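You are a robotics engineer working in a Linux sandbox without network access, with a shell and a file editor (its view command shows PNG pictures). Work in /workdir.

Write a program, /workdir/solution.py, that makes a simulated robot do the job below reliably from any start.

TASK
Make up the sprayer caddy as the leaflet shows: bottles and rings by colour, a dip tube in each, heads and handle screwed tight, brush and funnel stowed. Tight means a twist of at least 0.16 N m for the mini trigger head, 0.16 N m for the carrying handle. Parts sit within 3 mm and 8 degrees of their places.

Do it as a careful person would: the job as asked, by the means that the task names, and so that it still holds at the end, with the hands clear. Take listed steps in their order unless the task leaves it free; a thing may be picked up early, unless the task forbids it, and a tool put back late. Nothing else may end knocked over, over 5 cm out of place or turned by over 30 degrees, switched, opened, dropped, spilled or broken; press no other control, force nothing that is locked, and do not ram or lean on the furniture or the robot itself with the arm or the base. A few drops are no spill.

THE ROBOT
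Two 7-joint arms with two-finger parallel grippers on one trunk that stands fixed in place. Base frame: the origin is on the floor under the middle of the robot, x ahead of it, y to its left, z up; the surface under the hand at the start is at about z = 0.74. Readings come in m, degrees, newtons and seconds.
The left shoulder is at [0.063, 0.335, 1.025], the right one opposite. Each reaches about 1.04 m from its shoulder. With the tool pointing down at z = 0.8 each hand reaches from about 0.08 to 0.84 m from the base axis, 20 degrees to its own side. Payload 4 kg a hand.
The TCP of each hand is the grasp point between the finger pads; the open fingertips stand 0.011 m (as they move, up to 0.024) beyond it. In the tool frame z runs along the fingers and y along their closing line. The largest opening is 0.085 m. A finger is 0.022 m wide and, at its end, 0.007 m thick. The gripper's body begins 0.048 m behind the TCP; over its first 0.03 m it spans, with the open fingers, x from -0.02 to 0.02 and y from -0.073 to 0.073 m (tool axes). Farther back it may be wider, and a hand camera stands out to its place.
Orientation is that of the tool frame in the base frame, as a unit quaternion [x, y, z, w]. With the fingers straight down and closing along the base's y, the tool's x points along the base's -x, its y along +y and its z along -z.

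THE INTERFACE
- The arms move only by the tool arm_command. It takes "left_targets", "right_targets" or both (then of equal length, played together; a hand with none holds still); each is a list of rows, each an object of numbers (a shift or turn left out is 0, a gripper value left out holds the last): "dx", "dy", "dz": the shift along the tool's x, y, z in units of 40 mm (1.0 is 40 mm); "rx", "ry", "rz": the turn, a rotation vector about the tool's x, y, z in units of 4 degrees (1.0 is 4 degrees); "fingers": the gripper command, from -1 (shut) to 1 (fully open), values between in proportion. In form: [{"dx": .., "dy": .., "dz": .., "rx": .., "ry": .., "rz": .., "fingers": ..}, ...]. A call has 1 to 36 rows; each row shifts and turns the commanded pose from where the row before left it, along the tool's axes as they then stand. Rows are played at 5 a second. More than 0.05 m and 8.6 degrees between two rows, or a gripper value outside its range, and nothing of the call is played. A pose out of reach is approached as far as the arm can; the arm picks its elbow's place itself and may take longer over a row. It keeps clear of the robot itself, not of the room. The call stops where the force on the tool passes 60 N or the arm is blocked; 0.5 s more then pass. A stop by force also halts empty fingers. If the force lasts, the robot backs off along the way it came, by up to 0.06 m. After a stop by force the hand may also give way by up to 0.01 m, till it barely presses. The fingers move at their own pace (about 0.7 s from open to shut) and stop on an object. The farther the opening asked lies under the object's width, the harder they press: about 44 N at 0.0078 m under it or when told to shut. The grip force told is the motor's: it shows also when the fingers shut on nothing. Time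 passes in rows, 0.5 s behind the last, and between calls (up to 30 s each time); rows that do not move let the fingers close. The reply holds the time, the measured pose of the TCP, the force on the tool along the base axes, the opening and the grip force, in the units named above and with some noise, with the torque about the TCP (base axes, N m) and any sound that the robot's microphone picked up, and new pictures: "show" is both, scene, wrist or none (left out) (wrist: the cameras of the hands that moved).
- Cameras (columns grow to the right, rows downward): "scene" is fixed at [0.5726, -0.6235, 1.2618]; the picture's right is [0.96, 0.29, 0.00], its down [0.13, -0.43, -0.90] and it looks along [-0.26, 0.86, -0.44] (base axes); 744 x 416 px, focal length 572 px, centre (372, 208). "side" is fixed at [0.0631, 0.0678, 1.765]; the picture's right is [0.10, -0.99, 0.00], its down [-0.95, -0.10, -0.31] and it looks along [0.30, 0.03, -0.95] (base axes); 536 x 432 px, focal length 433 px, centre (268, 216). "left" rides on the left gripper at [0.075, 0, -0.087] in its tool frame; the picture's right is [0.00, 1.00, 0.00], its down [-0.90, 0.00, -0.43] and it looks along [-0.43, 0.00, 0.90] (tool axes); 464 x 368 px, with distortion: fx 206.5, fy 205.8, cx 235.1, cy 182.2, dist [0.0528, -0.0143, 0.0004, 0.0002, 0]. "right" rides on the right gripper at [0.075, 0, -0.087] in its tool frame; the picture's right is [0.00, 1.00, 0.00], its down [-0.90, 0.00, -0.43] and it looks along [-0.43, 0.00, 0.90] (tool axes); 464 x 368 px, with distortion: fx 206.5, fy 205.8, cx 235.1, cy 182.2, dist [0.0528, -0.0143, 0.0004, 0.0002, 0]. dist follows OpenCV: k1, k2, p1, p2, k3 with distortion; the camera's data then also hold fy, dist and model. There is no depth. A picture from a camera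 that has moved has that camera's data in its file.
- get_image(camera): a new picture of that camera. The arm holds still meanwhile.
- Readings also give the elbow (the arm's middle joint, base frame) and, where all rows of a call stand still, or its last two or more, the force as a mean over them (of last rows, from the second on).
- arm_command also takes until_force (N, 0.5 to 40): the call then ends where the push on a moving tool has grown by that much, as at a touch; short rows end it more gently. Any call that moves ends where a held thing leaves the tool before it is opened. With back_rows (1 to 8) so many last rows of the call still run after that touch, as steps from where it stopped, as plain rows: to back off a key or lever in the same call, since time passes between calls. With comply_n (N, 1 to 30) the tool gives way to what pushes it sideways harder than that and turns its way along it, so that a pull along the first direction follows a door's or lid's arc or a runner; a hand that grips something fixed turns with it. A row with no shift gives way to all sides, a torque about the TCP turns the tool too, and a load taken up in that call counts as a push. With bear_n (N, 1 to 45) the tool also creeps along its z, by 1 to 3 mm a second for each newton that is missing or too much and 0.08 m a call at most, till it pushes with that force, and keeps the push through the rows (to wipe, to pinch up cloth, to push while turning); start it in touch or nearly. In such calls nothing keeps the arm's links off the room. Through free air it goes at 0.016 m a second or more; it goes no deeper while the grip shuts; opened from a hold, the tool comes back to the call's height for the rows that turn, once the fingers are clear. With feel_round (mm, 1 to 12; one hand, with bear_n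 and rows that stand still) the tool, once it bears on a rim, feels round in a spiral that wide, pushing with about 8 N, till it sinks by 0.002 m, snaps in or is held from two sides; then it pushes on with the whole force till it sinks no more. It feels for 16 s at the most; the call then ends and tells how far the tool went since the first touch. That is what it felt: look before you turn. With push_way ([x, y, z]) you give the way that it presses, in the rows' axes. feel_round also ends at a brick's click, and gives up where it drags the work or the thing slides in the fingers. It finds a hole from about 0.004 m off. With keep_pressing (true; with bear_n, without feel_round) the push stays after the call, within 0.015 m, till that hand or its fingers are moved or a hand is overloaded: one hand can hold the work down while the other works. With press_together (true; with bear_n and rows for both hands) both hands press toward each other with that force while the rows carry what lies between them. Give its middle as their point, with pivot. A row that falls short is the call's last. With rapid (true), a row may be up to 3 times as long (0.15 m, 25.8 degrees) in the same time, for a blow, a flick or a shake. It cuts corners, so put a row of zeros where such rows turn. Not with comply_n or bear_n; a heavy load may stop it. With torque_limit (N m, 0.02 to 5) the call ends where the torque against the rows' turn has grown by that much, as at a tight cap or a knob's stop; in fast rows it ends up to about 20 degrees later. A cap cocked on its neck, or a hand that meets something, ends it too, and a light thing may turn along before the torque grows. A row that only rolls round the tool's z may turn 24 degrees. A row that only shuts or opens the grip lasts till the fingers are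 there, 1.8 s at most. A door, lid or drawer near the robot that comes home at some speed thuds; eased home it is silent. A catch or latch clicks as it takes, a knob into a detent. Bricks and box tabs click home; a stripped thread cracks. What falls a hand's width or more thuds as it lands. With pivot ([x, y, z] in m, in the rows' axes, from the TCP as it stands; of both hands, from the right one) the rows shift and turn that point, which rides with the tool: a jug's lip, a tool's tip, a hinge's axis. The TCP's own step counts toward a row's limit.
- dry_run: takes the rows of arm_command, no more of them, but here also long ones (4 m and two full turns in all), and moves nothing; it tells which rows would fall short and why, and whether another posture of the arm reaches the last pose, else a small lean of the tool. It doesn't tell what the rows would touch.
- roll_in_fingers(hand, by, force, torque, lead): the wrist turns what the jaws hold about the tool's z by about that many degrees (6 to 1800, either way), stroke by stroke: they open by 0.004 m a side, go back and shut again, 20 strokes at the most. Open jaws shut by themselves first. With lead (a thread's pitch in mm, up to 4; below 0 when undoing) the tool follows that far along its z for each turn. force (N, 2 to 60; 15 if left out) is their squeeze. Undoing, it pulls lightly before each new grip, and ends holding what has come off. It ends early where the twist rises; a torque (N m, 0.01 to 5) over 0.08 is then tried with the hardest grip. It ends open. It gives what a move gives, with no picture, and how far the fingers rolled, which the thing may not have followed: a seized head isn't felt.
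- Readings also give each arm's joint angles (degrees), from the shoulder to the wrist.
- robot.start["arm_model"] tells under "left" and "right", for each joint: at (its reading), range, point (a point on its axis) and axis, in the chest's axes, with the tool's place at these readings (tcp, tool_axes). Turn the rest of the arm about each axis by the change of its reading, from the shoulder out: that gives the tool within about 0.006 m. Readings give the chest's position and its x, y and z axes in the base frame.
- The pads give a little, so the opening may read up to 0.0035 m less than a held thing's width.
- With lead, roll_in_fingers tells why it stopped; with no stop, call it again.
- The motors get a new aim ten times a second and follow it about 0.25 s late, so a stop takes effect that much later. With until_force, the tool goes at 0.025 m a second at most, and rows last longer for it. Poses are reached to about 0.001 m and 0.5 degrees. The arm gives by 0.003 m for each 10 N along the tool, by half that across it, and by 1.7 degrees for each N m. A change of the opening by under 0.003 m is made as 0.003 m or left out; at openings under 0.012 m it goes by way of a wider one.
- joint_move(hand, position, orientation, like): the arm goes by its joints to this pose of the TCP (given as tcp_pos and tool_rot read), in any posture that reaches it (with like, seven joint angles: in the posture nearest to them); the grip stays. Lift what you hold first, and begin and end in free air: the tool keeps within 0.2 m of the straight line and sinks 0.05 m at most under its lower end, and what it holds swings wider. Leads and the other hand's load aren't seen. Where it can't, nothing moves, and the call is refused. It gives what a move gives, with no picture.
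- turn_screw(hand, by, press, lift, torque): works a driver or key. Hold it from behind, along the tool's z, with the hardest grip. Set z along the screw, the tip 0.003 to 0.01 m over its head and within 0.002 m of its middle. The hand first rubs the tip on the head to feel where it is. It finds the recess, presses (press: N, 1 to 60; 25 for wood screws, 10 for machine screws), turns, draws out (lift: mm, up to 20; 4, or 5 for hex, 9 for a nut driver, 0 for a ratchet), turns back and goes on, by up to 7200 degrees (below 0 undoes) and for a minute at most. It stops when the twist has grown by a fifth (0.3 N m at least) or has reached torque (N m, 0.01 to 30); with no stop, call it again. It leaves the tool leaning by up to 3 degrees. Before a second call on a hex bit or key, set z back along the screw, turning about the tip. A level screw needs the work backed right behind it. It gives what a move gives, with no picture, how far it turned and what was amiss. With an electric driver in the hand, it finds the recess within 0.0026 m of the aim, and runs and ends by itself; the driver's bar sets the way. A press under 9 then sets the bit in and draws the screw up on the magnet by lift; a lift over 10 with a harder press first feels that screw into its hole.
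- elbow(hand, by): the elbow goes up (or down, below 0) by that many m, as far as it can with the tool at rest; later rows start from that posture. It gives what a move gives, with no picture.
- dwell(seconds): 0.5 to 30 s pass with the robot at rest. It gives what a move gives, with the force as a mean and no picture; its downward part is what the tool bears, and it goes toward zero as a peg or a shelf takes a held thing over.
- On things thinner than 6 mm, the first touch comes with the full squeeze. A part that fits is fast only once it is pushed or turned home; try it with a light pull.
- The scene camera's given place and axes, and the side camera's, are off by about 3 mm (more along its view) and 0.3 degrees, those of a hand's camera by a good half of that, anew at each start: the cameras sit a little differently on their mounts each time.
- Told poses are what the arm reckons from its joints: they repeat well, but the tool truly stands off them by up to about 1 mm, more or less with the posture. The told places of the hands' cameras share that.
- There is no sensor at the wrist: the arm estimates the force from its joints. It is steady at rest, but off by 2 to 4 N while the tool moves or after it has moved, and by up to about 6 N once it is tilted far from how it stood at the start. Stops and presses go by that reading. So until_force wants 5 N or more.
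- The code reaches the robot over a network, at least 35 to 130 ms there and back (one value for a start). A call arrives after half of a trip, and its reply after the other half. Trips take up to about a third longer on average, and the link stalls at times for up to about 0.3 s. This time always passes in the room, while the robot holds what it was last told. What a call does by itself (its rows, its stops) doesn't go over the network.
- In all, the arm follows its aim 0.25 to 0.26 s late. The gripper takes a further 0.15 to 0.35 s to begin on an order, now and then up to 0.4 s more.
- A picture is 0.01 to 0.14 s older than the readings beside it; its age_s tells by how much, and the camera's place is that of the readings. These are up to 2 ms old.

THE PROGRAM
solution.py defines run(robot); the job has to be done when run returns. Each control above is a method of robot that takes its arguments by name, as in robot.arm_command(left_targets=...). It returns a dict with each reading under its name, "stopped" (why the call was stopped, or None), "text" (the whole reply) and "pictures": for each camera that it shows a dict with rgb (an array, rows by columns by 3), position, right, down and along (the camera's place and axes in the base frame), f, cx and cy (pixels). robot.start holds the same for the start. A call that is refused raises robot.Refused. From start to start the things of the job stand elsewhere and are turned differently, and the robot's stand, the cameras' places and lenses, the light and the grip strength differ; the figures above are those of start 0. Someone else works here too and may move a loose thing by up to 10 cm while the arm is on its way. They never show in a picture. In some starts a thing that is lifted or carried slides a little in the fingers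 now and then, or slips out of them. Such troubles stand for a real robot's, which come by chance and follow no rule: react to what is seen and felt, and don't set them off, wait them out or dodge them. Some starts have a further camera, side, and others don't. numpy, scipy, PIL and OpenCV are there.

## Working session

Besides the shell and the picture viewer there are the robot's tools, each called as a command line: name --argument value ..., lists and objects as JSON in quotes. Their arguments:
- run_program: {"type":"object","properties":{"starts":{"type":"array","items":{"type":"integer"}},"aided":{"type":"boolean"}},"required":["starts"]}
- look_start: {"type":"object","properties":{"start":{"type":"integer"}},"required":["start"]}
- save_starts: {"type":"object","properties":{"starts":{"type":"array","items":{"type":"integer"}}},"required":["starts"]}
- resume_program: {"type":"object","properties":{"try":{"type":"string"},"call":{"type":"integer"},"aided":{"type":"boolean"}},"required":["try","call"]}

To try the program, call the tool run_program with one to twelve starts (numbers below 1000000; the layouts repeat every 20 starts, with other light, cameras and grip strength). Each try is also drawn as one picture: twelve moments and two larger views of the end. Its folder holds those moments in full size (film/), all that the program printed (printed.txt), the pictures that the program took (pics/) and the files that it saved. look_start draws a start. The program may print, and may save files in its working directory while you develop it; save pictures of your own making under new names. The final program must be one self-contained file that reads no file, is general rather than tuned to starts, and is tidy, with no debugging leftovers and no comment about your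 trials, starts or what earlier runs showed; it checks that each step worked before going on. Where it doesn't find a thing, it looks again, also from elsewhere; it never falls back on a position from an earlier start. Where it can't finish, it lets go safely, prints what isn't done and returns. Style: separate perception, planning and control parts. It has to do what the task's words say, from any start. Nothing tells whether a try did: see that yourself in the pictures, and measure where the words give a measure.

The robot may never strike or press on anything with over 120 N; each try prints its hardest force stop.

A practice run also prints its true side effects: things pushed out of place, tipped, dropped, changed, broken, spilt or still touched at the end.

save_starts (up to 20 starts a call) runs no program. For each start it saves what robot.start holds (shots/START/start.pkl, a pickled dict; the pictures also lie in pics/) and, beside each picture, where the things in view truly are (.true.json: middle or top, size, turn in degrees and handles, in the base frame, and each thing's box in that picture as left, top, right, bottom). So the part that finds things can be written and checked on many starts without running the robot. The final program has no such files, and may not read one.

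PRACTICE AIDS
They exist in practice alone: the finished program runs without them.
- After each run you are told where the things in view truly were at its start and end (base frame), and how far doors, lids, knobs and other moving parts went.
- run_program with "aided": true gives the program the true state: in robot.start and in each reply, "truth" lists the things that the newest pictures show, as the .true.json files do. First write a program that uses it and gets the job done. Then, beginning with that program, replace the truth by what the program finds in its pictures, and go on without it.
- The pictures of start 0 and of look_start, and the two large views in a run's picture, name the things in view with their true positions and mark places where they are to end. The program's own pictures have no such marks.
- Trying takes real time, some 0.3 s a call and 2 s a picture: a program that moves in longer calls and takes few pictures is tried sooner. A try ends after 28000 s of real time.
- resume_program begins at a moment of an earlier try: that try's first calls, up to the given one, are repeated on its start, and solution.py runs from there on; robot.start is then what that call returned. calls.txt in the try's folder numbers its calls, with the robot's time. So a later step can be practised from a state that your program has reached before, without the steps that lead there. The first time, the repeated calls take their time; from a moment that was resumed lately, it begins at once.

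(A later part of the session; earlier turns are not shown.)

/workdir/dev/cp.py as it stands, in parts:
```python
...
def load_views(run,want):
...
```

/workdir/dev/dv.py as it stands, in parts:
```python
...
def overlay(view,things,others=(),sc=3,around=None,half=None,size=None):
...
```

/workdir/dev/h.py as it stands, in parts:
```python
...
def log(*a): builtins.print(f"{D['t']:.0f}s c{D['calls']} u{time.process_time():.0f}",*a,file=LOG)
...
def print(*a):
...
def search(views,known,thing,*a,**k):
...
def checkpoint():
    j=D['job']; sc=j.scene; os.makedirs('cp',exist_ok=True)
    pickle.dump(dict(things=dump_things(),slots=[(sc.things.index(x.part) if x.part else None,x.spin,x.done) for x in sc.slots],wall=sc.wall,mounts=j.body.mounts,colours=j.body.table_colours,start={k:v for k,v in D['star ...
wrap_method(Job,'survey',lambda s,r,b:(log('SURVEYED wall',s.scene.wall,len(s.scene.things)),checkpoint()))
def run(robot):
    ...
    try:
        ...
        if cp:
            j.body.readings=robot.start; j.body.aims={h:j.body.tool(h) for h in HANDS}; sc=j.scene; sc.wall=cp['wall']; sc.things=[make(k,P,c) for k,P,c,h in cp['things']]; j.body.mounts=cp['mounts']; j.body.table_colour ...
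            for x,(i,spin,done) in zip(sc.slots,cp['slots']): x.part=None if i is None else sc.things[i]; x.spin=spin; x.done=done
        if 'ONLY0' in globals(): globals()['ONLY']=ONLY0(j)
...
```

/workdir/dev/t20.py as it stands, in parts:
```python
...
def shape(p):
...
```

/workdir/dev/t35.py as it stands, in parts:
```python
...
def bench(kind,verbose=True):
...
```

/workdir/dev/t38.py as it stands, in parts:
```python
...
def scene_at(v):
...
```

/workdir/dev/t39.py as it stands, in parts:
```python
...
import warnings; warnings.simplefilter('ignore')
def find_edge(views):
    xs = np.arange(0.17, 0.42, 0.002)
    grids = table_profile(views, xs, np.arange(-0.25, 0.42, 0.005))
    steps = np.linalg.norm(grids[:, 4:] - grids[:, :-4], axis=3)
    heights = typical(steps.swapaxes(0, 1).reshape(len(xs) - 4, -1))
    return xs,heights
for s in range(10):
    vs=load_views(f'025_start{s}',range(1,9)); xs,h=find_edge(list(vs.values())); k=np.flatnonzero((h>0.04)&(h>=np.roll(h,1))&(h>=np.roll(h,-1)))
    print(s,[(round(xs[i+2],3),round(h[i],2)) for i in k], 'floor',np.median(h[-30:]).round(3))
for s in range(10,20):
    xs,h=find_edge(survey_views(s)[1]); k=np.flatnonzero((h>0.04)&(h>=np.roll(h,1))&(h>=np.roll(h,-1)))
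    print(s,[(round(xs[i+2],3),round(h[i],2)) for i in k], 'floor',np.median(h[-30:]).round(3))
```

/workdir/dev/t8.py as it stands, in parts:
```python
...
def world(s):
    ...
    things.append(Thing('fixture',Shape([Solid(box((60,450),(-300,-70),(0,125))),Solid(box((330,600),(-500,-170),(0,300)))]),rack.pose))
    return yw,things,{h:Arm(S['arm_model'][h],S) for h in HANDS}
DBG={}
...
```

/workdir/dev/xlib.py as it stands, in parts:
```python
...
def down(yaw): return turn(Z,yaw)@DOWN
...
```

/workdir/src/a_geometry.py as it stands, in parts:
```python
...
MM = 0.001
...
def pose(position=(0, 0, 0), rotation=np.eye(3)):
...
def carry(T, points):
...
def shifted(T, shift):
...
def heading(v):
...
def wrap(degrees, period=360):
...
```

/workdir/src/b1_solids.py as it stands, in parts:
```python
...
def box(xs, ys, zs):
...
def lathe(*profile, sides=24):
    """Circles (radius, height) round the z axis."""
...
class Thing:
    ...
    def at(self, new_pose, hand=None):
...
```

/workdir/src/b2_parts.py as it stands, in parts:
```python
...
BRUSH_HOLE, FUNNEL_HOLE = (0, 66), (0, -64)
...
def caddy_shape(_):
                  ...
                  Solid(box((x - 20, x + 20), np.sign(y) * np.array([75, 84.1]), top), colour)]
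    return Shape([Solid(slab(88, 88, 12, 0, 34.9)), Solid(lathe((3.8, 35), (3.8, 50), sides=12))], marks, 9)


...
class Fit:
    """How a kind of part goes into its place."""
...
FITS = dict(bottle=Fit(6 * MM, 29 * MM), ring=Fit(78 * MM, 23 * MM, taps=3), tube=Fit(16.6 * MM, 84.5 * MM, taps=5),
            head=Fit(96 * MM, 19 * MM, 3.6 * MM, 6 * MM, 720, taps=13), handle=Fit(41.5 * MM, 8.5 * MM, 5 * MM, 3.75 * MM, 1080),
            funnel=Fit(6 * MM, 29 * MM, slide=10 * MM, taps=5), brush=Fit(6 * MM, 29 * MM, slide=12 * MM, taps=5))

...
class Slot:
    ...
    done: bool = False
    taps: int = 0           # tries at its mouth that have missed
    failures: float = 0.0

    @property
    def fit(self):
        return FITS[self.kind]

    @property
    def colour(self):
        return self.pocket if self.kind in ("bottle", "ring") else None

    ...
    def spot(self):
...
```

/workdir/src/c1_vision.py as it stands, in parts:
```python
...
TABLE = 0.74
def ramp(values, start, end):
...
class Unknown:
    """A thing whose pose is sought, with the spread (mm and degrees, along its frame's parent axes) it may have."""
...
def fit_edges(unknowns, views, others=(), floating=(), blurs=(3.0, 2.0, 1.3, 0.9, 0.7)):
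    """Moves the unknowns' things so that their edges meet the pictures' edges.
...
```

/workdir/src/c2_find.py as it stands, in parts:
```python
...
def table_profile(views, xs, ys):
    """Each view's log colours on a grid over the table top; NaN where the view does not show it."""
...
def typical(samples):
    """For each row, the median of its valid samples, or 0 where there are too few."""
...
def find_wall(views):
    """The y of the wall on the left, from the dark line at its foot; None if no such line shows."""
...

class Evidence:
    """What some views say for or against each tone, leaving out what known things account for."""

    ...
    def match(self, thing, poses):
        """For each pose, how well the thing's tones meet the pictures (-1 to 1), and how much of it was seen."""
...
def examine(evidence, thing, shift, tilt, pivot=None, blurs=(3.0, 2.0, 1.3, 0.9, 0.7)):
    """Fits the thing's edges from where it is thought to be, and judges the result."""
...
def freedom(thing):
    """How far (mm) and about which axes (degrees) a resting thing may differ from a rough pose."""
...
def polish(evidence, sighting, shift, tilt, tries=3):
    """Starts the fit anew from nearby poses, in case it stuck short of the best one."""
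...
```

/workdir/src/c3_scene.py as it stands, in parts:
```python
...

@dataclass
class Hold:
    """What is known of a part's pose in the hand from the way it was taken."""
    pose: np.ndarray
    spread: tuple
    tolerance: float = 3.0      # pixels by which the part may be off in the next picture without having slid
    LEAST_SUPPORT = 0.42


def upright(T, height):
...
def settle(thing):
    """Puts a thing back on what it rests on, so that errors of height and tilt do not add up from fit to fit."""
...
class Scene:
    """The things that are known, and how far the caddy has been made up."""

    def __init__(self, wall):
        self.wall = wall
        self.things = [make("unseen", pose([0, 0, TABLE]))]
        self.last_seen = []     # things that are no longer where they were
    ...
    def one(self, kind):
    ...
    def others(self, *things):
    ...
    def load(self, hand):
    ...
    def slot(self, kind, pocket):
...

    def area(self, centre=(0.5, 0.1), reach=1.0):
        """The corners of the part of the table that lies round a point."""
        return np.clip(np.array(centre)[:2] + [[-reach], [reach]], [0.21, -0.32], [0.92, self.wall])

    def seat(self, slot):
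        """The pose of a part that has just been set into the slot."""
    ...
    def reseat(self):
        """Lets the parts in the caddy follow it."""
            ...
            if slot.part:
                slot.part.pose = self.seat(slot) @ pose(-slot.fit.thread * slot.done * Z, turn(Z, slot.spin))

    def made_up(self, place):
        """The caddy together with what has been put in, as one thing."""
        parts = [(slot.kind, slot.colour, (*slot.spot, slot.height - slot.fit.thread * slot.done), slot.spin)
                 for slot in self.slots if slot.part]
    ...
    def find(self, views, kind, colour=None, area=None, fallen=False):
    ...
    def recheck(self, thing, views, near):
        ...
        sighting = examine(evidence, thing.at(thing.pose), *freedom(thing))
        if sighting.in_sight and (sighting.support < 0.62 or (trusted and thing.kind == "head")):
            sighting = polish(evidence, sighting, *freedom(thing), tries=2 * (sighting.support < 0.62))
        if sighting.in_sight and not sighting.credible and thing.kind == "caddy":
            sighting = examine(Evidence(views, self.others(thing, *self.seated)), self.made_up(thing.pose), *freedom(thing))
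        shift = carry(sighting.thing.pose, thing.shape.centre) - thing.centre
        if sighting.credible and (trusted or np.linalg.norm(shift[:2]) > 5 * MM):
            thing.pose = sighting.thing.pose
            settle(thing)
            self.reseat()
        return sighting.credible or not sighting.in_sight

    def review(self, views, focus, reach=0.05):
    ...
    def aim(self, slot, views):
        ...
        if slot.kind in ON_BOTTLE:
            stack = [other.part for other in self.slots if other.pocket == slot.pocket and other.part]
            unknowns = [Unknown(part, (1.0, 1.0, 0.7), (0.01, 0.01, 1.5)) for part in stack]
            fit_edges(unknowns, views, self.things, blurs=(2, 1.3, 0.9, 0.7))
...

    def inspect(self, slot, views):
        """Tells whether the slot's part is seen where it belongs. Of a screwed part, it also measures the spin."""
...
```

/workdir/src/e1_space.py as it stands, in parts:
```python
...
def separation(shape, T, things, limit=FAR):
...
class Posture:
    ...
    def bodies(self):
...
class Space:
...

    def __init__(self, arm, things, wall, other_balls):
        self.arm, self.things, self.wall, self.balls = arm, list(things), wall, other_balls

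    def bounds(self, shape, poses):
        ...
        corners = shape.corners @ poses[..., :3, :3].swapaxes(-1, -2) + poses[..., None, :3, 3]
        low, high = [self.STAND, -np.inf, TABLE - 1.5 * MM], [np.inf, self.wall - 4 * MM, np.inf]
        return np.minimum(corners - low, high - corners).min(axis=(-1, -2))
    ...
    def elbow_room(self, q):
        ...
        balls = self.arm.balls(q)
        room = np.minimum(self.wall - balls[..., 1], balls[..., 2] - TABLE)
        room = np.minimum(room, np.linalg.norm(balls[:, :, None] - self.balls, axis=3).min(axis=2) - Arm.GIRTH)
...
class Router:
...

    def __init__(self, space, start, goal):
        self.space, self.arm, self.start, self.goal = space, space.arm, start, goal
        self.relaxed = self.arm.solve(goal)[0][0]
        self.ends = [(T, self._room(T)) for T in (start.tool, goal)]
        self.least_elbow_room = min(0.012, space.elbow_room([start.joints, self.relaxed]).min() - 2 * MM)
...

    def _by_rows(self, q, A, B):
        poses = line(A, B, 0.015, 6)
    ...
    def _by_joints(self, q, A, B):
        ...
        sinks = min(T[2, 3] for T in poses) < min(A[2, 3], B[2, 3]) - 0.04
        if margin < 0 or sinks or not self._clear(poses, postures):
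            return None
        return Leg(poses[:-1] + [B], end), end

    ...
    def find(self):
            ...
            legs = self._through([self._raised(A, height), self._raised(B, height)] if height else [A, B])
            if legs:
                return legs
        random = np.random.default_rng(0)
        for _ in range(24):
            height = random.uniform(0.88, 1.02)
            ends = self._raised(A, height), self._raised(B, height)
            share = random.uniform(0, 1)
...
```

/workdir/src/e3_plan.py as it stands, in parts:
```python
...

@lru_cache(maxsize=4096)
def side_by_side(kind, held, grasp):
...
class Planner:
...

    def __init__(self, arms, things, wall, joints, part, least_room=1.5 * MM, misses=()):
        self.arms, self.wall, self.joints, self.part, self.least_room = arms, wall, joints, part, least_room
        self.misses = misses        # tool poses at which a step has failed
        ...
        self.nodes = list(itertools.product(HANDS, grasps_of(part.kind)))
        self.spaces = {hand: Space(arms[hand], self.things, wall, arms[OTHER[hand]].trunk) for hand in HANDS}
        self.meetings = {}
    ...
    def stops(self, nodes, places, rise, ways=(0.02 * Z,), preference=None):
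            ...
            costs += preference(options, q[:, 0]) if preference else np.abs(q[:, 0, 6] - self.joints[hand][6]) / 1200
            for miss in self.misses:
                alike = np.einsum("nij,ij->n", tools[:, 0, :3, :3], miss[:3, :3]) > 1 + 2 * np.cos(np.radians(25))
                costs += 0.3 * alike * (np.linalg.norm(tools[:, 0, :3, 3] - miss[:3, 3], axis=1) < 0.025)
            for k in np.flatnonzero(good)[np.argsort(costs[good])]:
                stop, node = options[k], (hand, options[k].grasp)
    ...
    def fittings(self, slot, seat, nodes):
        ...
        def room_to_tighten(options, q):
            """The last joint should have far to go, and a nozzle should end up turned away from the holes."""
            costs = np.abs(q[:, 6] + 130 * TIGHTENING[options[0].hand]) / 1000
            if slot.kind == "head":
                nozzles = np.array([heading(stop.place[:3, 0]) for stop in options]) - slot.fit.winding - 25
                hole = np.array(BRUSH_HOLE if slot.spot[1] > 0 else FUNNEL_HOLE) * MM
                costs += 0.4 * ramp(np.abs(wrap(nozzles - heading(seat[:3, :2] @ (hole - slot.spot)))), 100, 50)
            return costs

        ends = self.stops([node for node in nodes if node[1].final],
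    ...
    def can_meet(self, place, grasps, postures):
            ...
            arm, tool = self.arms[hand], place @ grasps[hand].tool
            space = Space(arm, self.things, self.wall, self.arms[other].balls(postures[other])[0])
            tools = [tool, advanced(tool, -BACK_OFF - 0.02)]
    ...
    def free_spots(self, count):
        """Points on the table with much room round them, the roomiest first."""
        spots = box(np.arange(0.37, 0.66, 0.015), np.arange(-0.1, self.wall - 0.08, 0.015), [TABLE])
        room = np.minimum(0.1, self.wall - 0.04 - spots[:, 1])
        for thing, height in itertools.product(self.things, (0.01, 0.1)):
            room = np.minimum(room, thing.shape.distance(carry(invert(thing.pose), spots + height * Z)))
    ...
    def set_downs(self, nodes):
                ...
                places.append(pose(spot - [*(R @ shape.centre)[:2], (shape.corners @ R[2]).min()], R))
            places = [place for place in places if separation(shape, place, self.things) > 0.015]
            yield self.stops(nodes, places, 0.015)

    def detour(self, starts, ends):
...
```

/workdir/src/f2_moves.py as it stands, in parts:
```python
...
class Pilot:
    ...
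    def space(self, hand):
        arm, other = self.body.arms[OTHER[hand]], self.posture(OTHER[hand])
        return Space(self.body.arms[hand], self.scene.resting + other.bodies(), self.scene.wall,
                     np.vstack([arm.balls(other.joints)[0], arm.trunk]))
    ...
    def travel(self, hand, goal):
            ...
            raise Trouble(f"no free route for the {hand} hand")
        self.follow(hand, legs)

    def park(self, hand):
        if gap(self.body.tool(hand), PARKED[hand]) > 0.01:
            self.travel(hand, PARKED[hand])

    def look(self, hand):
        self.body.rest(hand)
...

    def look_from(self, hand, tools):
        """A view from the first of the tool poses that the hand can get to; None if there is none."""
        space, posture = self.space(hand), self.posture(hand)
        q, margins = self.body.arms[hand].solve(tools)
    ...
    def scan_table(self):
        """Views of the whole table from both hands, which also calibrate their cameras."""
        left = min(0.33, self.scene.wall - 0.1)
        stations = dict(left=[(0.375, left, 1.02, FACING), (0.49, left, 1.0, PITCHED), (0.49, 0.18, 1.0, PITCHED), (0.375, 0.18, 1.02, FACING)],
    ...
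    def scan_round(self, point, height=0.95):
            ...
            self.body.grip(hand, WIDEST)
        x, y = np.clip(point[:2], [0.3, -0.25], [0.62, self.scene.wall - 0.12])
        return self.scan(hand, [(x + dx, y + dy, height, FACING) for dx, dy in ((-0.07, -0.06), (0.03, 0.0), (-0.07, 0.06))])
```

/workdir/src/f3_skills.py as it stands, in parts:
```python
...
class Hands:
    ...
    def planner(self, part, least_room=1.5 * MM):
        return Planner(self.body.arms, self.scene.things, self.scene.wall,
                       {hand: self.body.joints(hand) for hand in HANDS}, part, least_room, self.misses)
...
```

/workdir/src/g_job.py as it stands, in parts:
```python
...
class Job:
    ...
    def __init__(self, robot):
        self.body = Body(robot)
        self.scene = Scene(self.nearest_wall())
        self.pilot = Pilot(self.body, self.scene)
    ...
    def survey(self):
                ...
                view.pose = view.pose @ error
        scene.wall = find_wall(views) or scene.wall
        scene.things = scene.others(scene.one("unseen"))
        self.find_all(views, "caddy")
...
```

```bash
cd /workdir; cp -r src /tmp/src_before_026; python3 - <<'EOF'
import re
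def sub(f,a,b,n=1):
    s=open('src/'+f).read(); assert s.count(a)>=1,(f,a); 
    if n==1: assert s.count(a)==1,(f,a,s.count(a))
    open('src/'+f,'w').write(s.replace(a,b))
# --- table edge
sub('c2_find.py','''class Evidence:
''','''def find_edge(views):
    """The x of the table's near edge, from the change of colour there; None if no clear change shows."""
    xs = np.arange(0.212, 0.42, 0.002)
    grids = table_profile(views, xs, np.arange(-0.25, 0.42, 0.005))
    changes = np.linalg.norm(grids[:, 4:] - grids[:, :-4], axis=3)
    changes = typical(changes.swapaxes(0, 1).reshape(len(xs) - 4, -1))
    return xs[np.argmax(changes) + 2] if changes.max() > 0.25 else None


class Evidence:
''')
sub('c3_scene.py','''@dataclass
class Hold:''','''@dataclass
class Bench:
    """The limits of the table top."""
    wall: float             # the y of the wall on the left
    edge: float = 0.33      # the x from which on it is known to bear things


@dataclass
class Hold:''')
sub('c3_scene.py','''    def __init__(self, wall):
        self.wall = wall
''','''    def __init__(self, bench):
        self.bench = bench
''')
sub('c3_scene.py','[0.92, self.wall])','[0.92, self.bench.wall])')
sub('e1_space.py','''    def __init__(self, arm, things, wall, other_balls):
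        self.arm, self.things, self.wall, self.balls = arm, list(things), wall, other_balls''','''    def __init__(self, arm, things, bench, other_balls):
        self.arm, self.things, self.bench, self.balls = arm, list(things), bench, other_balls''')
sub('e1_space.py','[np.inf, self.wall - 4 * MM, np.inf]','[np.inf, self.bench.wall - 4 * MM, np.inf]')
sub('e1_space.py','np.minimum(self.wall - balls','np.minimum(self.bench.wall - balls')
sub('e1_space.py','''    def __init__(self, space, start, goal):
        self.space, self.arm, self.start, self.goal = space, space.arm, start, goal
''','''    def __init__(self, space, start, goal):
        self.space, self.arm, self.start, self.goal = space, space.arm, start, goal
        self.keep_over_table = start.load is not None       # so that a load that slips does not fall to the floor
''')
sub('e1_space.py','''        if margin < 0 or sinks or not self._clear(poses, postures):
            return None
''','''        if margin < 0 or sinks or not self._over_table([A, *poses]) or not self._clear(poses, postures):
            return None
''')
sub('e1_space.py','''    def _by_rows(self, q, A, B):''','''    def _over_table(self, poses):
        if not self.keep_over_table:
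            return True
        xs = [carry(T, self.start.load.centre)[0] for T in poses]
        return min(xs) > min(self.space.bench.edge + 0.07, xs[0], xs[-1]) - 0.015

    def _by_rows(self, q, A, B):''')
sub('e1_space.py','''            if legs:
                return legs
        return None''','''            if legs:
                return legs
        if self.keep_over_table:
            self.keep_over_table = False
            return self.find()
        return None''')
sub('e3_plan.py','''    def __init__(self, arms, things, wall, joints, part, least_room=1.5 * MM, misses=()):
        self.arms, self.wall, self.joints, self.part, self.least_room = arms, wall, joints, part, least_room''','''    def __init__(self, arms, things, bench, joints, part, least_room=1.5 * MM, misses=()):
        self.arms, self.bench, self.joints, self.part, self.least_room = arms, bench, joints, part, least_room''')
sub('e3_plan.py','Space(arms[hand], self.things, wall,','Space(arms[hand], self.things, bench,')
sub('e3_plan.py','Space(arm, self.things, self.wall,','Space(arm, self.things, self.bench,')
sub('e3_plan.py','''        spots = box(np.arange(0.37, 0.66, 0.015), np.arange(-0.1, self.wall - 0.08, 0.015), [TABLE])
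        room = np.minimum(0.1, self.wall - 0.04 - spots[:, 1])
''','''        spots = box(np.arange(self.bench.edge + 0.07, 0.66, 0.015), np.arange(-0.1, self.bench.wall - 0.08, 0.015), [TABLE])
        room = np.minimum(0.1, np.minimum(self.bench.wall - 0.04 - spots[:, 1], spots[:, 0] - self.bench.edge - 0.02))
''')
sub('e3_plan.py','''            places = [place for place in places if separation(shape, place, self.things) > 0.015]
''','''            places = [place for place in places if separation(shape, place, self.things) > 0.015
                      and carry(place, shape.corners)[:, 0].min() > self.bench.edge + 0.02]
''')
sub('e3_plan.py','''            for miss in self.misses:
                alike = np.einsum("nij,ij->n", tools[:, 0, :3, :3], miss[:3, :3]) > 1 + 2 * np.cos(np.radians(25))
                costs += 0.3 * alike * (np.linalg.norm(tools[:, 0, :3, 3] - miss[:3, 3], axis=1) < 0.025)
''','''            costs += 0.3 * sum(are_near(tools[:, 0], miss) for miss in self.misses) ** 2
''')
sub('e3_plan.py','''@lru_cache(maxsize=4096)''','''def are_near(tools, T):
    """For each tool pose, whether it is much the same as the given one."""
    alike = np.einsum("nij,ij->n", tools[:, :3, :3], T[:3, :3]) > 1 + 2 * np.cos(np.radians(25))
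    return alike & (np.linalg.norm(tools[:, :3, 3] - T[:3, 3], axis=1) < 0.025)


@lru_cache(maxsize=4096)''')
sub('e3_plan.py','''            """The last joint should have far to go, and a nozzle should end up turned away from the holes."""
            costs = np.abs(q[:, 6] + 130 * TIGHTENING[options[0].hand]) / 1000
            if slot.kind == "head":
                nozzles = np.array([heading(stop.place[:3, 0]) for stop in options]) - slot.fit.winding - 25
                hole = np.array(BRUSH_HOLE if slot.spot[1] > 0 else FUNNEL_HOLE) * MM
                costs += 0.4 * ramp(np.abs(wrap(nozzles - heading(seat[:3, :2] @ (hole - slot.spot)))), 100, 50)
            return costs
''','''            """The last joint should have far to go, and a nozzle or the handle's bar should end up clear of the holes."""
            costs = np.abs(q[:, 6] + 130 * TIGHTENING[options[0].hand]) / 1000
            ends = np.array([heading(seat[:3, :2].T @ stop.place[:3, 0]) for stop in options]) - slot.fit.winding
            if slot.kind == "handle":
                return costs + 0.8 * ramp(np.abs(wrap(ends - 5, 180)), 10, 70)
            hole = np.array(BRUSH_HOLE if slot.spot[1] > 0 else FUNNEL_HOLE) * MM
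            return costs + 0.4 * ramp(np.abs(wrap(ends - 25 - heading(hole - slot.spot))), 100, 50)
''')
sub('f2_moves.py','other.bodies(), self.scene.wall,','other.bodies(), self.scene.bench,')
sub('f2_moves.py','min(0.33, self.scene.wall - 0.1)','min(0.33, self.scene.bench.wall - 0.1)')
sub('f2_moves.py','[0.62, self.scene.wall - 0.12]','[0.62, self.scene.bench.wall - 0.12]')
sub('f2_moves.py','''    def look_from(self, hand, tools):
        """A view from the first of the tool poses that the hand can get to; None if there is none."""
''','''    def reach_any(self, hand, tools):
        """Moves the hand to the first of the tool poses that it can get to; False if there is none."""
''')
sub('f2_moves.py','''                    self.follow(hand, legs)
                    return self.look(hand)
        return None
''','''                    self.follow(hand, legs)
                    return True
        return False

    def look_from(self, hand, tools):
        return self.look(hand) if self.reach_any(hand, tools) else None
''')
sub('f3_skills.py','self.scene.things, self.scene.wall,','self.scene.things, self.scene.bench,')
sub('g_job.py','Scene(self.nearest_wall())','Scene(Bench(self.nearest_wall()))')
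sub('g_job.py','''        scene.wall = find_wall(views) or scene.wall
''','''        scene.bench = Bench(find_wall(views) or scene.bench.wall, find_edge(views) or scene.bench.edge)
''')
# --- recheck
sub('c3_scene.py','''        if sighting.in_sight and (sighting.support < 0.62 or (trusted and thing.kind == "head")):
            sighting = polish(evidence, sighting, *freedom(thing), tries=2 * (sighting.support < 0.62))
        if sighting.in_sight and not sighting.credible and thing.kind == "caddy":
            sighting = examine(Evidence(views, self.others(thing, *self.seated)), self.made_up(thing.pose), *freedom(thing))
        shift = carry(sighting.thing.pose, thing.shape.centre) - thing.centre
        if sighting.credible and (trusted or np.linalg.norm(shift[:2]) > 5 * MM):
            thing.pose = sighting.thing.pose
            settle(thing)
            self.reseat()
        return sighting.credible or not sighting.in_sight
''','''        in_sight = sighting.in_sight or sighting.edges > 100
        if in_sight and (sighting.support < 0.62 or (trusted and thing.kind == "head")):
            sighting = polish(evidence, sighting, *freedom(thing), tries=2 * (sighting.support < 0.62))
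        has_shifted = np.linalg.norm((sighting.thing.centre - thing.centre)[:2]) > 5 * MM
        if sighting.credible and (trusted or has_shifted):
            thing.pose = sighting.thing.pose
            settle(thing)
            self.reseat()
        return sighting.credible or not in_sight or (sighting.support > 0.44 and not has_shifted)
''')
EOF
grep -n "wall" src/*.py | grep -v "bench.wall" | cut -c1-170; grep -l "does not go in" runs/025*/log.txt; grep -n "does not go in" runs/025*/log.txt | cut -c1-150
```

```text
src/c2_find.py:31:def find_wall(views):
src/c2_find.py:32:    """The y of the wall on the left, from the dark line at its foot; None if no such line shows."""
src/c3_scene.py:14:    wall: float             # the y of the wall on the left
src/e1_space.py:66:    """The room as one arm meets it: table, wall, the robot's stand, things and the other arm."""
src/e1_space.py:74:        """For each pose, the room to the table, the wall and the stand."""
src/g_job.py:12:        self.scene = Scene(Bench(self.nearest_wall()))
src/g_job.py:18:    def nearest_wall(self):
src/g_job.py:19:        """The wall on the left can be no nearer than the left arm stands at the start."""
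runs/025_start0/log.txt
runs/025_start5/log.txt
runs/025_start7/log.txt
runs/025_start8/log.txt
runs/025_start9/log.txt
runs/025_start0/log.txt:1126:1242s c729 u84 PRINT Trouble: the head at the red pocket does not go in.
runs/025_start0/log.txt:1204:1303s c781 u85 PRINT Trouble: the head at the red pocket does not go in.
runs/025_start0/log.txt:1498:1657s c966 u107 PRINT Trouble: the funnel does not go in.
runs/025_start5/log.txt:1393:1549s c909 u98 PRINT Trouble: the handle does not go in.
runs/025_start5/log.txt:1445:1602s c944 u99 PRINT Trouble: the handle does not go in.
runs/025_start7/log.txt:713:804s c478 u72 PRINT Trouble: the head at the green pocket does not go in.
runs/025_start8/log.txt:920:988s c600 u69 PRINT Trouble: the head at the red pocket does not go in.
runs/025_start8/log.txt:988:1048s c649 u70 PRINT Trouble: the head at the red pocket does not go in.
runs/025_start9/log.txt:1588:1735s c1149 u163 PRINT Trouble: the handle does not go in.
runs/025_start9/log.txt:1633:1776s c1180 u164 PRINT Trouble: the handle does not go in.
```

```bash
cd /workdir; python3 dev/taps.py 025 head | cut -c1-200 | head -70; cat dev/sum.sh
```

```text
025_start0 721s True 1.1 | xy [0.5, -0.1] ('0.73', ['-5.8', '0.5', '55.1'], '')   752
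025_start0 862s True 7.3 7.7 1.4 | xy [-0.3, -0.0] ('0.74', ['-0.4', '0.3', '53.1'], '')   751
025_start0 1061s True 2.3 | xy [0.0, 0.1] ('0.81', ['-0.5', '0.', '51.9'], '')   754
025_start0 1240s False 9.0 9.0 4.0 3.7 4.0 4.0 4.1 4.0 4.0 4.0 4.0 3.9 4.2 | xy [1.0, 0.2] ('0.61', ['1.9', '0.7', '53.8'], '')
025_start0 1302s False 29.1 28.6 28.8 28.7 28.6 28.9 28.6 28.7 28.7 28.5 28.8 28.9 28.8 | xy [1.5, 1.2] ('0.74', ['2.8', '1.1', '55.7'], '')
025_start1 668s True 0.9 | xy [0.6, -0.4] ('0.65', ['0.4', '-0.5', '53.3'], '')   728
025_start1 859s True 0.5 | xy [0.6, 0.0] ('0.74', ['-0.', '-1.1', '53.4'], '')   765
025_start1 1026s True 1.1 | xy [1.1, -0.5] ('0.75', ['-0.4', '-0.6', '53.3'], '')   721
025_start1 1151s True 1.1 | xy [0.6, 0.0] ('0.63', ['-0.1', '-0.2', '53.6'], '')   729
025_start2 676s True 0.6 | xy [0.3, -0.3] ('0.71', ['0.3', '0.8', '53.6'], '')   724
025_start2 798s True 0.7 | xy [0.2, -0.0] ('0.71', ['-0.', '-0.5', '53.1'], '')   762
025_start2 953s True 7.6 6.5 5.9 5.9 0.5 | xy [1.0, 0.2] ('0.79', ['1.5', '-0.9', '53.2'], '')   729
025_start2 1112s True 6.1 0.6 | xy [1.0, 0.6] ('0.82', ['0.3', '-0.4', '51.2'], 'S')   725
025_start3 724s True 7.6 5.4 0.8 | xy [-0.5, -0.3] ('0.82', ['0.7', '1.1', '53.9'], 'S')   761
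025_start3 858s True 6.0 0.6 | xy [-0.6, 0.3] ('0.69', ['-0.2', '0.', '53.4'], '')   759
025_start3 993s True 5.3 5.4 5.5 0.4 | xy [-0.6, -0.4] ('0.63', ['-0.2', '-0.2', '53.7'], '')   763
025_start3 1159s True 8.6 1.8 | xy [0.8, 0.7] ('0.68', ['0.2', '0.3', '54.4'], '')   725
025_start4 695s True 2.3 | xy [0.1, 0.0] ('0.73', ['-1.7', '-0.1', '53.4'], '')   761
025_start4 866s True 1.7 | xy [0.2, -0.4] ('0.82', ['1.4', '-0.1', '53.4'], '')   721
025_start4 1052s True 10.1 10.2 10.3 9.7 10.0 10.1 8.3 2.9 | xy [2.0, -0.4] ('0.74', ['0.', '0.2', '52.5'], 'S')   751
025_start4 1221s True 1.5 | xy [0.4, 0.1] ('0.83', ['-0.2', '-0.1', '53.5'], '')   763
025_start5 673s True 8.5 7.9 8.5 1.6 | xy [-0.9, 0.1] ('0.85', ['0.9', '-0.3', '51.3'], '')   766
025_start5 830s True 0.9 | xy [0.0, 0.7] ('0.79', ['0.3', '-0.2', '53.5'], '')   753
025_start5 1000s True 6.6 1.7 | xy [-0.2, 0.7] ('0.79', ['-2.2', '0.1', '52.7'], 'S')   740
025_start5 1215s True 7.2 7.1 7.9 1.1 | xy [0.6, 1.0] ('0.76', ['1.3', '0.3', '52.6'], 'S')   762
025_start6 697s True 1.7 | xy [0.1, 0.2] ('0.73', ['-1.2', '-0.9', '53.5'], '')   725
025_start6 832s True 6.3 0.8 | xy [-0.3, -0.1] ('0.64', ['0.9', '0.7', '53.5'], '')   763
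025_start6 1002s True 1.2 | xy [0.7, -0.9] ('0.77', ['-2.3', '-0.1', '53.5'], '')   721
025_start6 1172s True 0.9 | xy [0.5, -0.2] ('0.74', ['-1.6', '0.3', '52.9'], '')   755
025_start7 802s False 8.1 7.8 9.6 7.7 7.8 9.5 7.7 6.7 8.0 9.2 9.7 9.1 9.7 | xy [1.0, 1.3] ('0.66', ['1.6', '-0.9', '52.5'], '')
025_start7 843s True 6.4 6.6 8.2 6.6 6.5 6.5 1.6 | xy [-0.9, 1.3] ('0.77', ['-0.4', '-1.1', '53.'], '')   749
025_start7 1004s True 2.7 | xy [1.3, -0.4] ('0.71', ['3.1', '-0.3', '52.1'], '')   844
025_start7 1210s True 0.1 | xy [0.6, -0.7] ('0.83', ['0.3', '1.3', '53.5'], 'S')   725
025_start7 1331s True 1.0 | xy [0.1, -0.1] ('0.70', ['1.1', '0.1', '53.4'], '')   757
025_start8 671s True 1.3 | xy [0.1, -0.6] ('0.83', ['0.4', '0.4', '53.'], '')   721
025_start8 817s True 1.2 | xy [0.0, -0.0] ('0.81', ['-0.9', '0.6', '52.5'], '')   753
025_start8 986s False 5.5 7.3 5.6 5.5 5.5 5.5 6.9 7.1 7.3 7.1 7.3 7.1 5.6 | xy [1.6, -0.6] ('0.73', ['-0.', '-0.8', '52.9'], '')
025_start8 1046s False 7.4 7.9 9.8 7.9 9.8 9.2 9.6 9.6 9.3 9.8 9.4 9.8 9.5 | xy [1.9, -2.5] ('0.67', ['0.9', '-0.4', '53.1'], '')
025_start8 1111s True 0.6 | xy [-0.6, -0.1] ('0.74', ['-0.4', '0.1', '53.'], '')   771
025_start8 1294s True 7.8 7.6 -3.1 | xy [1.9, -2.0] ('0.79', ['-0.4', '0.3', '53.8'], '')   1319s c792 u77 PRINT Trouble: the left hand lost its grip.
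025_start9 1084s True 6.0 7.1 7.8 0.9 | xy [-0.7, -0.7] ('0.73', ['-2.2', '-1.5', '55.7'], '')   763
025_start9 1278s True 7.5 2.1 | xy [-0.6, 0.9] ('0.77', ['4.8', '0.8', '50.3'], '')   771
025_start9 1463s True 7.3 6.6 7.5 6.6 2.2 | xy [-0.4, 1.1] ('0.72', ['1.7', '-1.5', '52.4'], 'S')   1055
#!/bin/bash
# sum.sh RUN FROM TO [width]: main events between two sim times
awk -v a=${2:-0} -v b=${3:-99999} '{t=$1+0} t>=a && t<=b' /workdir/runs/$1/log.txt | grep -v '    \. ' | grep -v '   \. ' | grep -E "${5:-PRINT|TAKE|FIT|DONE| in:|HUNT|SETDOWN|HANDOVER|PUTAWAY|RETIGHT| load|inspect| tight|offered|search|False|Error|REFUSED}" | cut -c1-${4:-170}
```

```bash
cd /workdir; dev/sum.sh 025_start0 1185 1310 200 'PRINT|FIT| in:| load|aim|recheck'; echo; dev/sum.sh 025_start8 930 1050 200 'PRINT|FIT| in:| load|aim'; cat dev/t38.py | head -30
```

```text
1188s c689 u83  recheck caddy True m-0.23 s0.74 d[0.2 0.  0. ] r[-0.  0. -0.] truth-est [ 0.7 -1.8  0. ] tilt 0 v120 
1188s c689 u83  load head m-0.33 s0.61 d[ 1.5  0.7 -0.1] r[-0.1  1.6  0.2] [ 1.9  0.7 53.8]  v120  px1.2 ov138
1188s c689 u83  aim [0.4804 0.1376 0.842 ] d[0.5 1.  0. ] r[0. 0. 0.] ov139
1240s c728 u84  in: head False calls 39 d[1.  0.2 6.2] r[-0.1  0.2  0.1] seat [0.4804 0.1376 0.842 ]
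1242s c729 u84 PRINT Trouble: the head at the red pocket does not go in.
1244s c731 u84 FIT head at the red pocket right tilt 1 w18 at [0.4799 0.1358 0.8958] cost 0.08 open 0.032 rise 0.025
1247s c734 u84  recheck caddy True m-0.01 s0.78 d[-0.1  0.5  0. ] r[-0.  -0.  -0.3] truth-est [-0.2 -1.3  0. ] tilt 0 v121 
1247s c734 u84  aim [0.4801 0.1361 0.842 ] d[ 0.5 -0.9  0. ] r[0. 0. 0.] ov140
1250s c738 u84  recheck caddy True m-0.11 s0.72 d[-0.1  0.1  0. ] r[ 0.  0. -0.] truth-est [-0.1 -1.4  0. ] tilt 0 v122 
1250s c738 u84  load head m-0.20 s0.74 d[3.  0.7 1.1] r[-0.3  5.1 -0.4] [ 3.3  0.7 55. ]  v122 SLID px1.9 ov141
1250s c738 u84  aim [0.4809 0.1366 0.842 ] d[ 1.4 -0.5  0. ] r[0. 0. 0.] ov142
1253s c741 u84  recheck caddy True m-0.12 s0.70 d[0.1 0.  0. ] r[-0. -0.  0.] truth-est [-0.2 -1.4  0. ] tilt 0 v123 
1253s c741 u84  load head m-0.22 s0.74 d[-0.5  0.4  0.6] r[0.8 0.5 0.8] [ 2.8  1.1 55.7]  v123  px1.0 ov143
1253s c741 u85  aim [0.4807 0.1361 0.842 ] d[ 1. -1.  0.] r[0. 0. 0.] ov144
1302s c780 u85  in: head False calls 39 d[ 1.5  1.2 30.8] r[ 0.  -0.2  0. ] seat [0.4807 0.1361 0.842 ]
1303s c781 u85 PRINT Trouble: the head at the red pocket does not go in.

932s c556 u69  aim [0.5331 0.0286 0.842 ] d[ 0.1 -1.1  0. ] r[0. 0. 0.] ov124
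936s c560 u69  load head m-0.30 s0.73 d[-0.2 -0.8 -0.1] r[ 0.1  1.  -0.2] [-0.  -0.8 52.9]  v107  px0.5 ov125
936s c560 u69  aim [0.5331 0.0286 0.842 ] d[ 0.1 -1.4  0. ] r[0. 0. 0.] ov126
986s c599 u69  in: head False calls 39 d[ 1.6 -0.6  7.6] r[0.1 0.3 0.2] seat [0.5331 0.0286 0.842 ]
988s c600 u69 PRINT Trouble: the head at the red pocket does not go in.
990s c602 u70 FIT head at the red pocket right tilt 1 w18 at [0.5341 0.0306 0.8949] cost 0.09 open 0.032 rise 0.025
993s c605 u70  aim [0.5343 0.0291 0.842 ] d[ 0.3 -0.9  0. ] r[0. 0. 0.] ov127
997s c609 u70  load head m-0.28 s0.67 d[ 0.8 -0.4  0.1] r[-0.   0.8 -0.1] [ 0.9 -0.4 53.1]  v109  px1.5 ov128
997s c609 u70  aim [0.5342 0.0292 0.842 ] d[ 0.3 -1.   0. ] r[0. 0. 0.] ov129
1046s c648 u70  in: head False calls 39 d[ 1.9 -2.5 11.5] r[0.2 0.3 0.2] seat [0.5342 0.0292 0.842 ]
1048s c649 u70 PRINT Trouble: the head at the red pocket does not go in.
from cp import *
import re
def scene_at(v):
    sc=Scene(.5); sc.things=v.things; c=sc.one('caddy'); back=invert(c.pose)
    for x in sc.slots:
        for t in sc.things:
            if t.kind==x.kind and not t.hand and t not in sc.seated and np.linalg.norm(carry(back,t.pose[:3,3])-[*x.spot,x.height])<.008:
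                x.part=t; x.done=True; x.spin=heading((back@t.pose)[:3,0]); break
    return sc
if __name__=='__main__':
  for s,ids in ((4,[85]),(5,[113,112,109]),(8,[117,124,125,131,116,110]),(9,[214,239]),(1,[137,139,140]),(2,[124,125,126])):
    for i,v in load_views(f'025_start{s}',ids).items():
        sc=scene_at(v); c=sc.one('caddy')
        a=examine(Evidence([v],sc.others(c)),c.at(c.pose),*freedom(c)); ev=Evidence([v],sc.others(c,*sc.seated)); b=examine(ev,sc.made_up(c.pose),*freedom(c))
        print(s,i,len(sc.seated),*[f"| s{o.support:.2f} m{o.match:.2f} e{o.edges} {o.in_sight} {(o.thing.pose[:2,3]-c.pose[:2,3])*1000}" for o in (a,b)],ev.match(b.thing,b.thing.pose[None])[1])
```

```bash
cd /workdir; python3 - <<'EOF'
def sub(f,a,b,n=1):
    s=open(f).read(); assert s.count(a)>=1,(f,a); 
    if n==1: assert s.count(a)==1,(f,a,s.count(a))
    open(f,'w').write(s.replace(a,b))
# slots
sub('src/b2_parts.py','''            head=Fit(96 * MM, 19 * MM, 3.6 * MM, 6 * MM, 720, taps=13), handle=Fit(41.5 * MM, 8.5 * MM, 5 * MM, 3.75 * MM, 1080),
            funnel=Fit(6 * MM, 29 * MM, slide=10 * MM, taps=5), brush=Fit(6 * MM, 29 * MM, slide=12 * MM, taps=5))''','''            head=Fit(96 * MM, 19 * MM, 4.4 * MM, 6 * MM, 720, taps=13), handle=Fit(41.5 * MM, 14 * MM, 7 * MM, 3.75 * MM, 1080),
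            funnel=Fit(6 * MM, 29 * MM, slide=10 * MM), brush=Fit(6 * MM, 29 * MM, slide=12 * MM))''')
sub('src/b2_parts.py','lathe((3.8, 35), (3.8, 50), sides=12)','lathe((3.8, 35), (3.8, 53.5), sides=12)')
sub('src/b2_parts.py','''    taps: int = 0           # tries at its mouth that have missed
''','')
sub('src/b2_parts.py','''    @property
    def spot(self):''','''    @property
    def sunk(self):
        """How far the thread has drawn the part down."""
        return self.fit.thread and self.fit.thread * min(1.0, round(self.wound / self.fit.winding, 1))

    @property
    def spot(self):''')
sub('src/c3_scene.py','pose(-slot.fit.thread * slot.done * Z,','pose(-slot.sunk * Z,')
sub('src/c3_scene.py','slot.height - slot.fit.thread * slot.done)','slot.height - slot.sunk)')
sub('src/c3_scene.py','''    LEAST_SUPPORT = 0.42
''','''    taps: int = 0               # tries at the slot's mouth that have missed with this hold
    LEAST_SUPPORT = 0.42
''')
sub('src/c3_scene.py','''    def area(self, centre''','''    def stack(self, slot):
        """The parts in the slot's pocket."""
        return [other.part for other in self.slots if other.pocket == slot.pocket and other.part]

    def area(self, centre''')
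sub('src/c3_scene.py','''            stack = [other.part for other in self.slots if other.pocket == slot.pocket and other.part]
            unknowns''','''            stack = self.stack(slot)
            unknowns''')
sub('src/c3_scene.py','''    def inspect(self, slot, views):''','''    def has_risen(self, slot, view, rise):
        """Whether the view shows the bottle under a slot, with all that is on it, so much higher than it should stand."""
        def weight(height):
            unknowns = [Unknown(part.at(shifted(part.pose, height * Z)), 1.5, 1.0) for part in self.stack(slot)]
            fit_edges(unknowns, [view], self.others(*self.stack(slot)))
            return sum(unknown.support * unknown.seen for unknown in unknowns) / max(1, sum(unknown.seen for unknown in unknowns))

        return weight(rise) > max(0.45, weight(0.0) + 0.05)

    def inspect(self, slot, views):''')
sub('dev/h.py',"wall=sc.wall,","wall=sc.bench.wall,edge=sc.bench.edge,")
sub('dev/h.py',"s.scene.wall,len","s.scene.bench,len")
sub('dev/h.py',"sc.wall=cp['wall'];","sc.bench=Bench(cp['wall'],cp.get('edge',.33));")
sub('dev/h.py',"x.spin=spin; x.done=done","x.spin=spin; x.done=done; x.wound=x.fit.winding*done")
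sub('dev/cp.py',"sc.wall=cp['wall'];","sc.bench=Bench(cp['wall'],cp.get('edge',.33));")
sub('dev/cp.py',"x.spin=spin; x.done=done","x.spin=spin; x.done=done; x.wound=x.fit.winding*done")
sub('dev/t38.py',"Scene(.5)","Scene(Bench(.5))")
sub('dev/t38.py',"x.done=True;","x.done=True; x.wound=x.fit.winding;")
sub('dev/t8.py',"    return yw,things,","    return Bench(yw,{486:.227,536:.277,586:.327}.get(0,.33)),things,")
EOF
cat > dev/t40.py <<'EOF'
from t38 import *
import re
for s in range(10):
    L=open(f'/workdir/runs/025_start{s}/log.txt').read().split('\n'); cur=None; want={}
    for l in L:
        m=re.search(r'FIT head at the (\w+)',l)
        if m: cur=m[1]
        elif 'TAKE' in l or 'FIT' in l or 'SETDOWN' in l or 'PUTAWAY' in l: cur=None
        m=re.search(r' load head .* v(\d+)',l)
        if m and cur: want[int(m[1])]=cur
    out=[]
    for i,v in load_views(f'025_start{s}',want).items():
        sc=scene_at(v); slot=sc.slot('head',want[i])
        def weight(height):
            unknowns = [Unknown(part.at(shifted(part.pose, height * Z)), 1.5, 1.0) for part in sc.stack(slot)]
            fit_edges(unknowns, [v], sc.others(*sc.stack(slot)))
            return sum(unknown.support * unknown.seen for unknown in unknowns) / max(1, sum(unknown.seen for unknown in unknowns))
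        out.append(f"v{i}:"+'/'.join(f'{weight(h*MM):.2f}' for h in (0,12,22)))
    print(s,*out)
EOF
cd dev; cat dv.py | head -20; python3 t40.py
```

```text
"""development helpers for perception"""
import os; os.environ["OMP_NUM_THREADS"]=os.environ["OPENBLAS_NUM_THREADS"]="1"
import sys,pickle,glob,time,os
sys.path.insert(0,'/workdir/dev')
for f in [f[9:] for f in sorted(glob.glob('/workdir/src/*.py'))]: exec(compile(open('/workdir/'+f).read(),'/workdir/'+f,'exec'))
from mont import montage
np.set_printoptions(precision=3,suppress=True,linewidth=170)
def load(r):
    if isinstance(r,int): r=f"01{6+r//10}_start{r}/"[:-1]; return pickle.load(open(f"/workdir/runs/{r}/log.pkl","rb"))
    return pickle.load(open(sorted(glob.glob(f"/workdir/runs/{r}*/log.pkl"))[0],"rb"))
def mkview(p,mount=None):
    st=p['state']; tools={h:pose(st[h+'_tcp_pos'],Rotation.from_quat(st[h+'_tool_rot']).as_matrix()) for h in('left','right')}
    return View(p,np.eye(4) if mount is None else mount,p['cam'] if p['cam'] in tools else None,tools,{h:st[h+'_opening'] for h in tools})
def overlay(view,things,others=(),sc=3,around=None,half=None,size=None):
    im=cv2.resize(view.rgb,None,fx=sc,fy=sc,interpolation=cv2.INTER_CUBIC); allp=[]
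    for t in things:
        _,px,_,_,_=visible_edges(view,t,list(things)+list(others),step=1.5); allp.append(px)
        for u in px: cv2.circle(im,tuple(np.round(((u+.5)*sc-.5)*16).astype(int)),10,(255,0,255),-1,cv2.LINE_AA,4)
    if around is not None:
        c,d=view.project(np.array(around)); r=half*view.focal[0]/d*sc; c=(c+.5)*sc-.5; k=size/(2*r)
0 v93:0.78/0.71/0.62 v94:0.80/0.72/0.67 v100:0.81/0.71/0.49 v114:0.79/0.71/0.48 v120:0.78/0.70/0.60 v122:0.47/0.53/0.49 v123:0.45/0.54/0.54
1 v97:0.75/0.63/0.57 v111:0.71/0.58/0.47 v121:0.74/0.65/0.44 v127:0.78/0.62/0.50
2 v92:0.74/0.63/0.48 v98:0.80/0.54/0.56 v104:0.78/0.69/0.53 v113:0.78/0.73/0.50
3 v92:0.78/0.67/0.50 v98:0.75/0.66/0.48 v104:0.74/0.65/0.52 v114:0.76/0.71/0.60
4 v92:0.74/0.70/0.44 v101:0.73/0.70/0.58 v110:0.77/0.70/0.53 v119:0.78/0.67/0.46
5 v93:0.79/0.71/0.57 v103:0.82/0.70/0.54 v112:0.78/0.69/0.58 v126:0.71/0.66/0.57
6 v105:0.77/0.62/0.49 v111:0.74/0.67/0.54 v120:0.76/0.66/0.53 v134:0.70/0.64/0.48
7 v95:0.77/0.71/0.47 v96:0.76/0.73/0.48 v98:0.75/0.70/0.56 v99:0.75/0.73/0.56 v108:0.74/0.54/0.50 v109:0.72/0.66/0.42 v118:0.64/0.65/0.57 v124:0.75/0.65/0.44
8 v92:0.77/0.74/0.57 v101:0.76/0.72/0.56 v107:0.75/0.69/0.53 v109:0.62/0.58/0.49 v116:0.71/0.68/0.46 v125:0.34/0.36/0.31
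9 v196:0.68/0.69/0.52 v197:0.77/0.68/0.57 v198:0.76/0.66/0.44 v213:0.72/0.67/0.52 v223:0.72/0.69/0.41
```

```bash
cd /workdir/dev; cat > t41.py <<'EOF'
from t38 import *
import re
ims=[]
for s in range(10):
    L=open(f'/workdir/runs/025_start{s}/log.txt').read().split('\n'); cur=None; want={}
    for l in L:
        m=re.search(r'FIT head at the (\w+)',l)
        if m: cur=m[1]
        elif 'TAKE' in l or 'FIT' in l or 'SETDOWN' in l or 'PUTAWAY' in l: cur=None
        m=re.search(r' load head .* v(\d+)',l)
        if m and cur: want[int(m[1])]=cur
    out=[]
    for i,v in load_views(f'025_start{s}',want).items():
        sc=scene_at(v); slot=sc.slot('head',want[i]); ring=sc.slot('ring',want[i]).part; ev=Evidence([v],[t for t in sc.things if t.hand])
        out.append(f"v{i}:"+'/'.join(f'{ev.match(ring,shifted(ring.pose,h*MM*Z)[None])[0][0]:.2f}' for h in (0,10,22)))
        if (s,i) in((0,120),(0,122),(8,109),(8,125),(7,118),(9,196)): ims.append(overlay(v,[ring],[],3,ring.centre,.06,400))
    print(s,*out)
cv2.imwrite('/workdir/v/m.png',np.vstack([np.hstack(ims[:3]),np.hstack(ims[3:])])[...,::-1])
EOF
python3 t41.py
```

```text
0 v93:0.50/0.16/-0.45 v94:0.53/0.24/-0.34 v100:0.46/0.05/-0.41 v114:0.51/0.12/-0.43 v120:0.14/-0.07/-0.69 v122:-0.70/-0.29/0.04 v123:-0.63/-0.37/-0.20
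1 v97:0.27/0.09/-0.50 v111:0.28/-0.08/-0.66 v121:0.30/0.32/-0.37 v127:0.49/0.15/-0.66
2 v92:0.37/-0.05/-0.44 v98:0.36/0.02/-0.51 v104:0.40/-0.04/-0.67 v113:0.51/0.10/-0.52
3 v92:0.33/0.27/-0.34 v98:0.30/0.16/-0.54 v104:0.35/0.00/-0.43 v114:0.51/0.25/-0.42
4 v92:0.55/0.09/-0.51 v101:0.33/0.22/-0.28 v110:0.52/0.10/-0.50 v119:0.46/-0.05/-0.59
5 v93:0.32/0.24/-0.45 v103:0.20/-0.18/-0.55 v112:0.27/0.13/-0.31 v126:0.36/0.07/-0.44
6 v105:0.45/0.17/-0.65 v111:0.37/0.06/-0.70 v120:0.23/-0.14/-0.64 v134:0.51/0.40/-0.44
7 v95:0.21/0.11/-0.47 v96:0.29/0.07/-0.60 v98:0.30/-0.11/-0.82 v99:0.40/-0.04/-0.64 v108:0.26/-0.25/-0.75 v109:0.15/-0.13/-0.61 v118:0.31/0.20/-0.27 v124:0.38/0.22/-0.26
8 v92:0.52/0.00/-0.70 v101:0.10/0.23/-0.27 v107:0.35/0.09/-0.59 v109:0.34/-0.06/-0.63 v116:0.59/0.07/-0.37 v125:-0.52/-0.46/-0.52
9 v196:0.10/0.16/-0.26 v197:0.14/0.10/-0.19 v198:0.11/0.18/-0.35 v213:0.25/-0.05/-0.78 v223:0.30/0.08/-0.63
```

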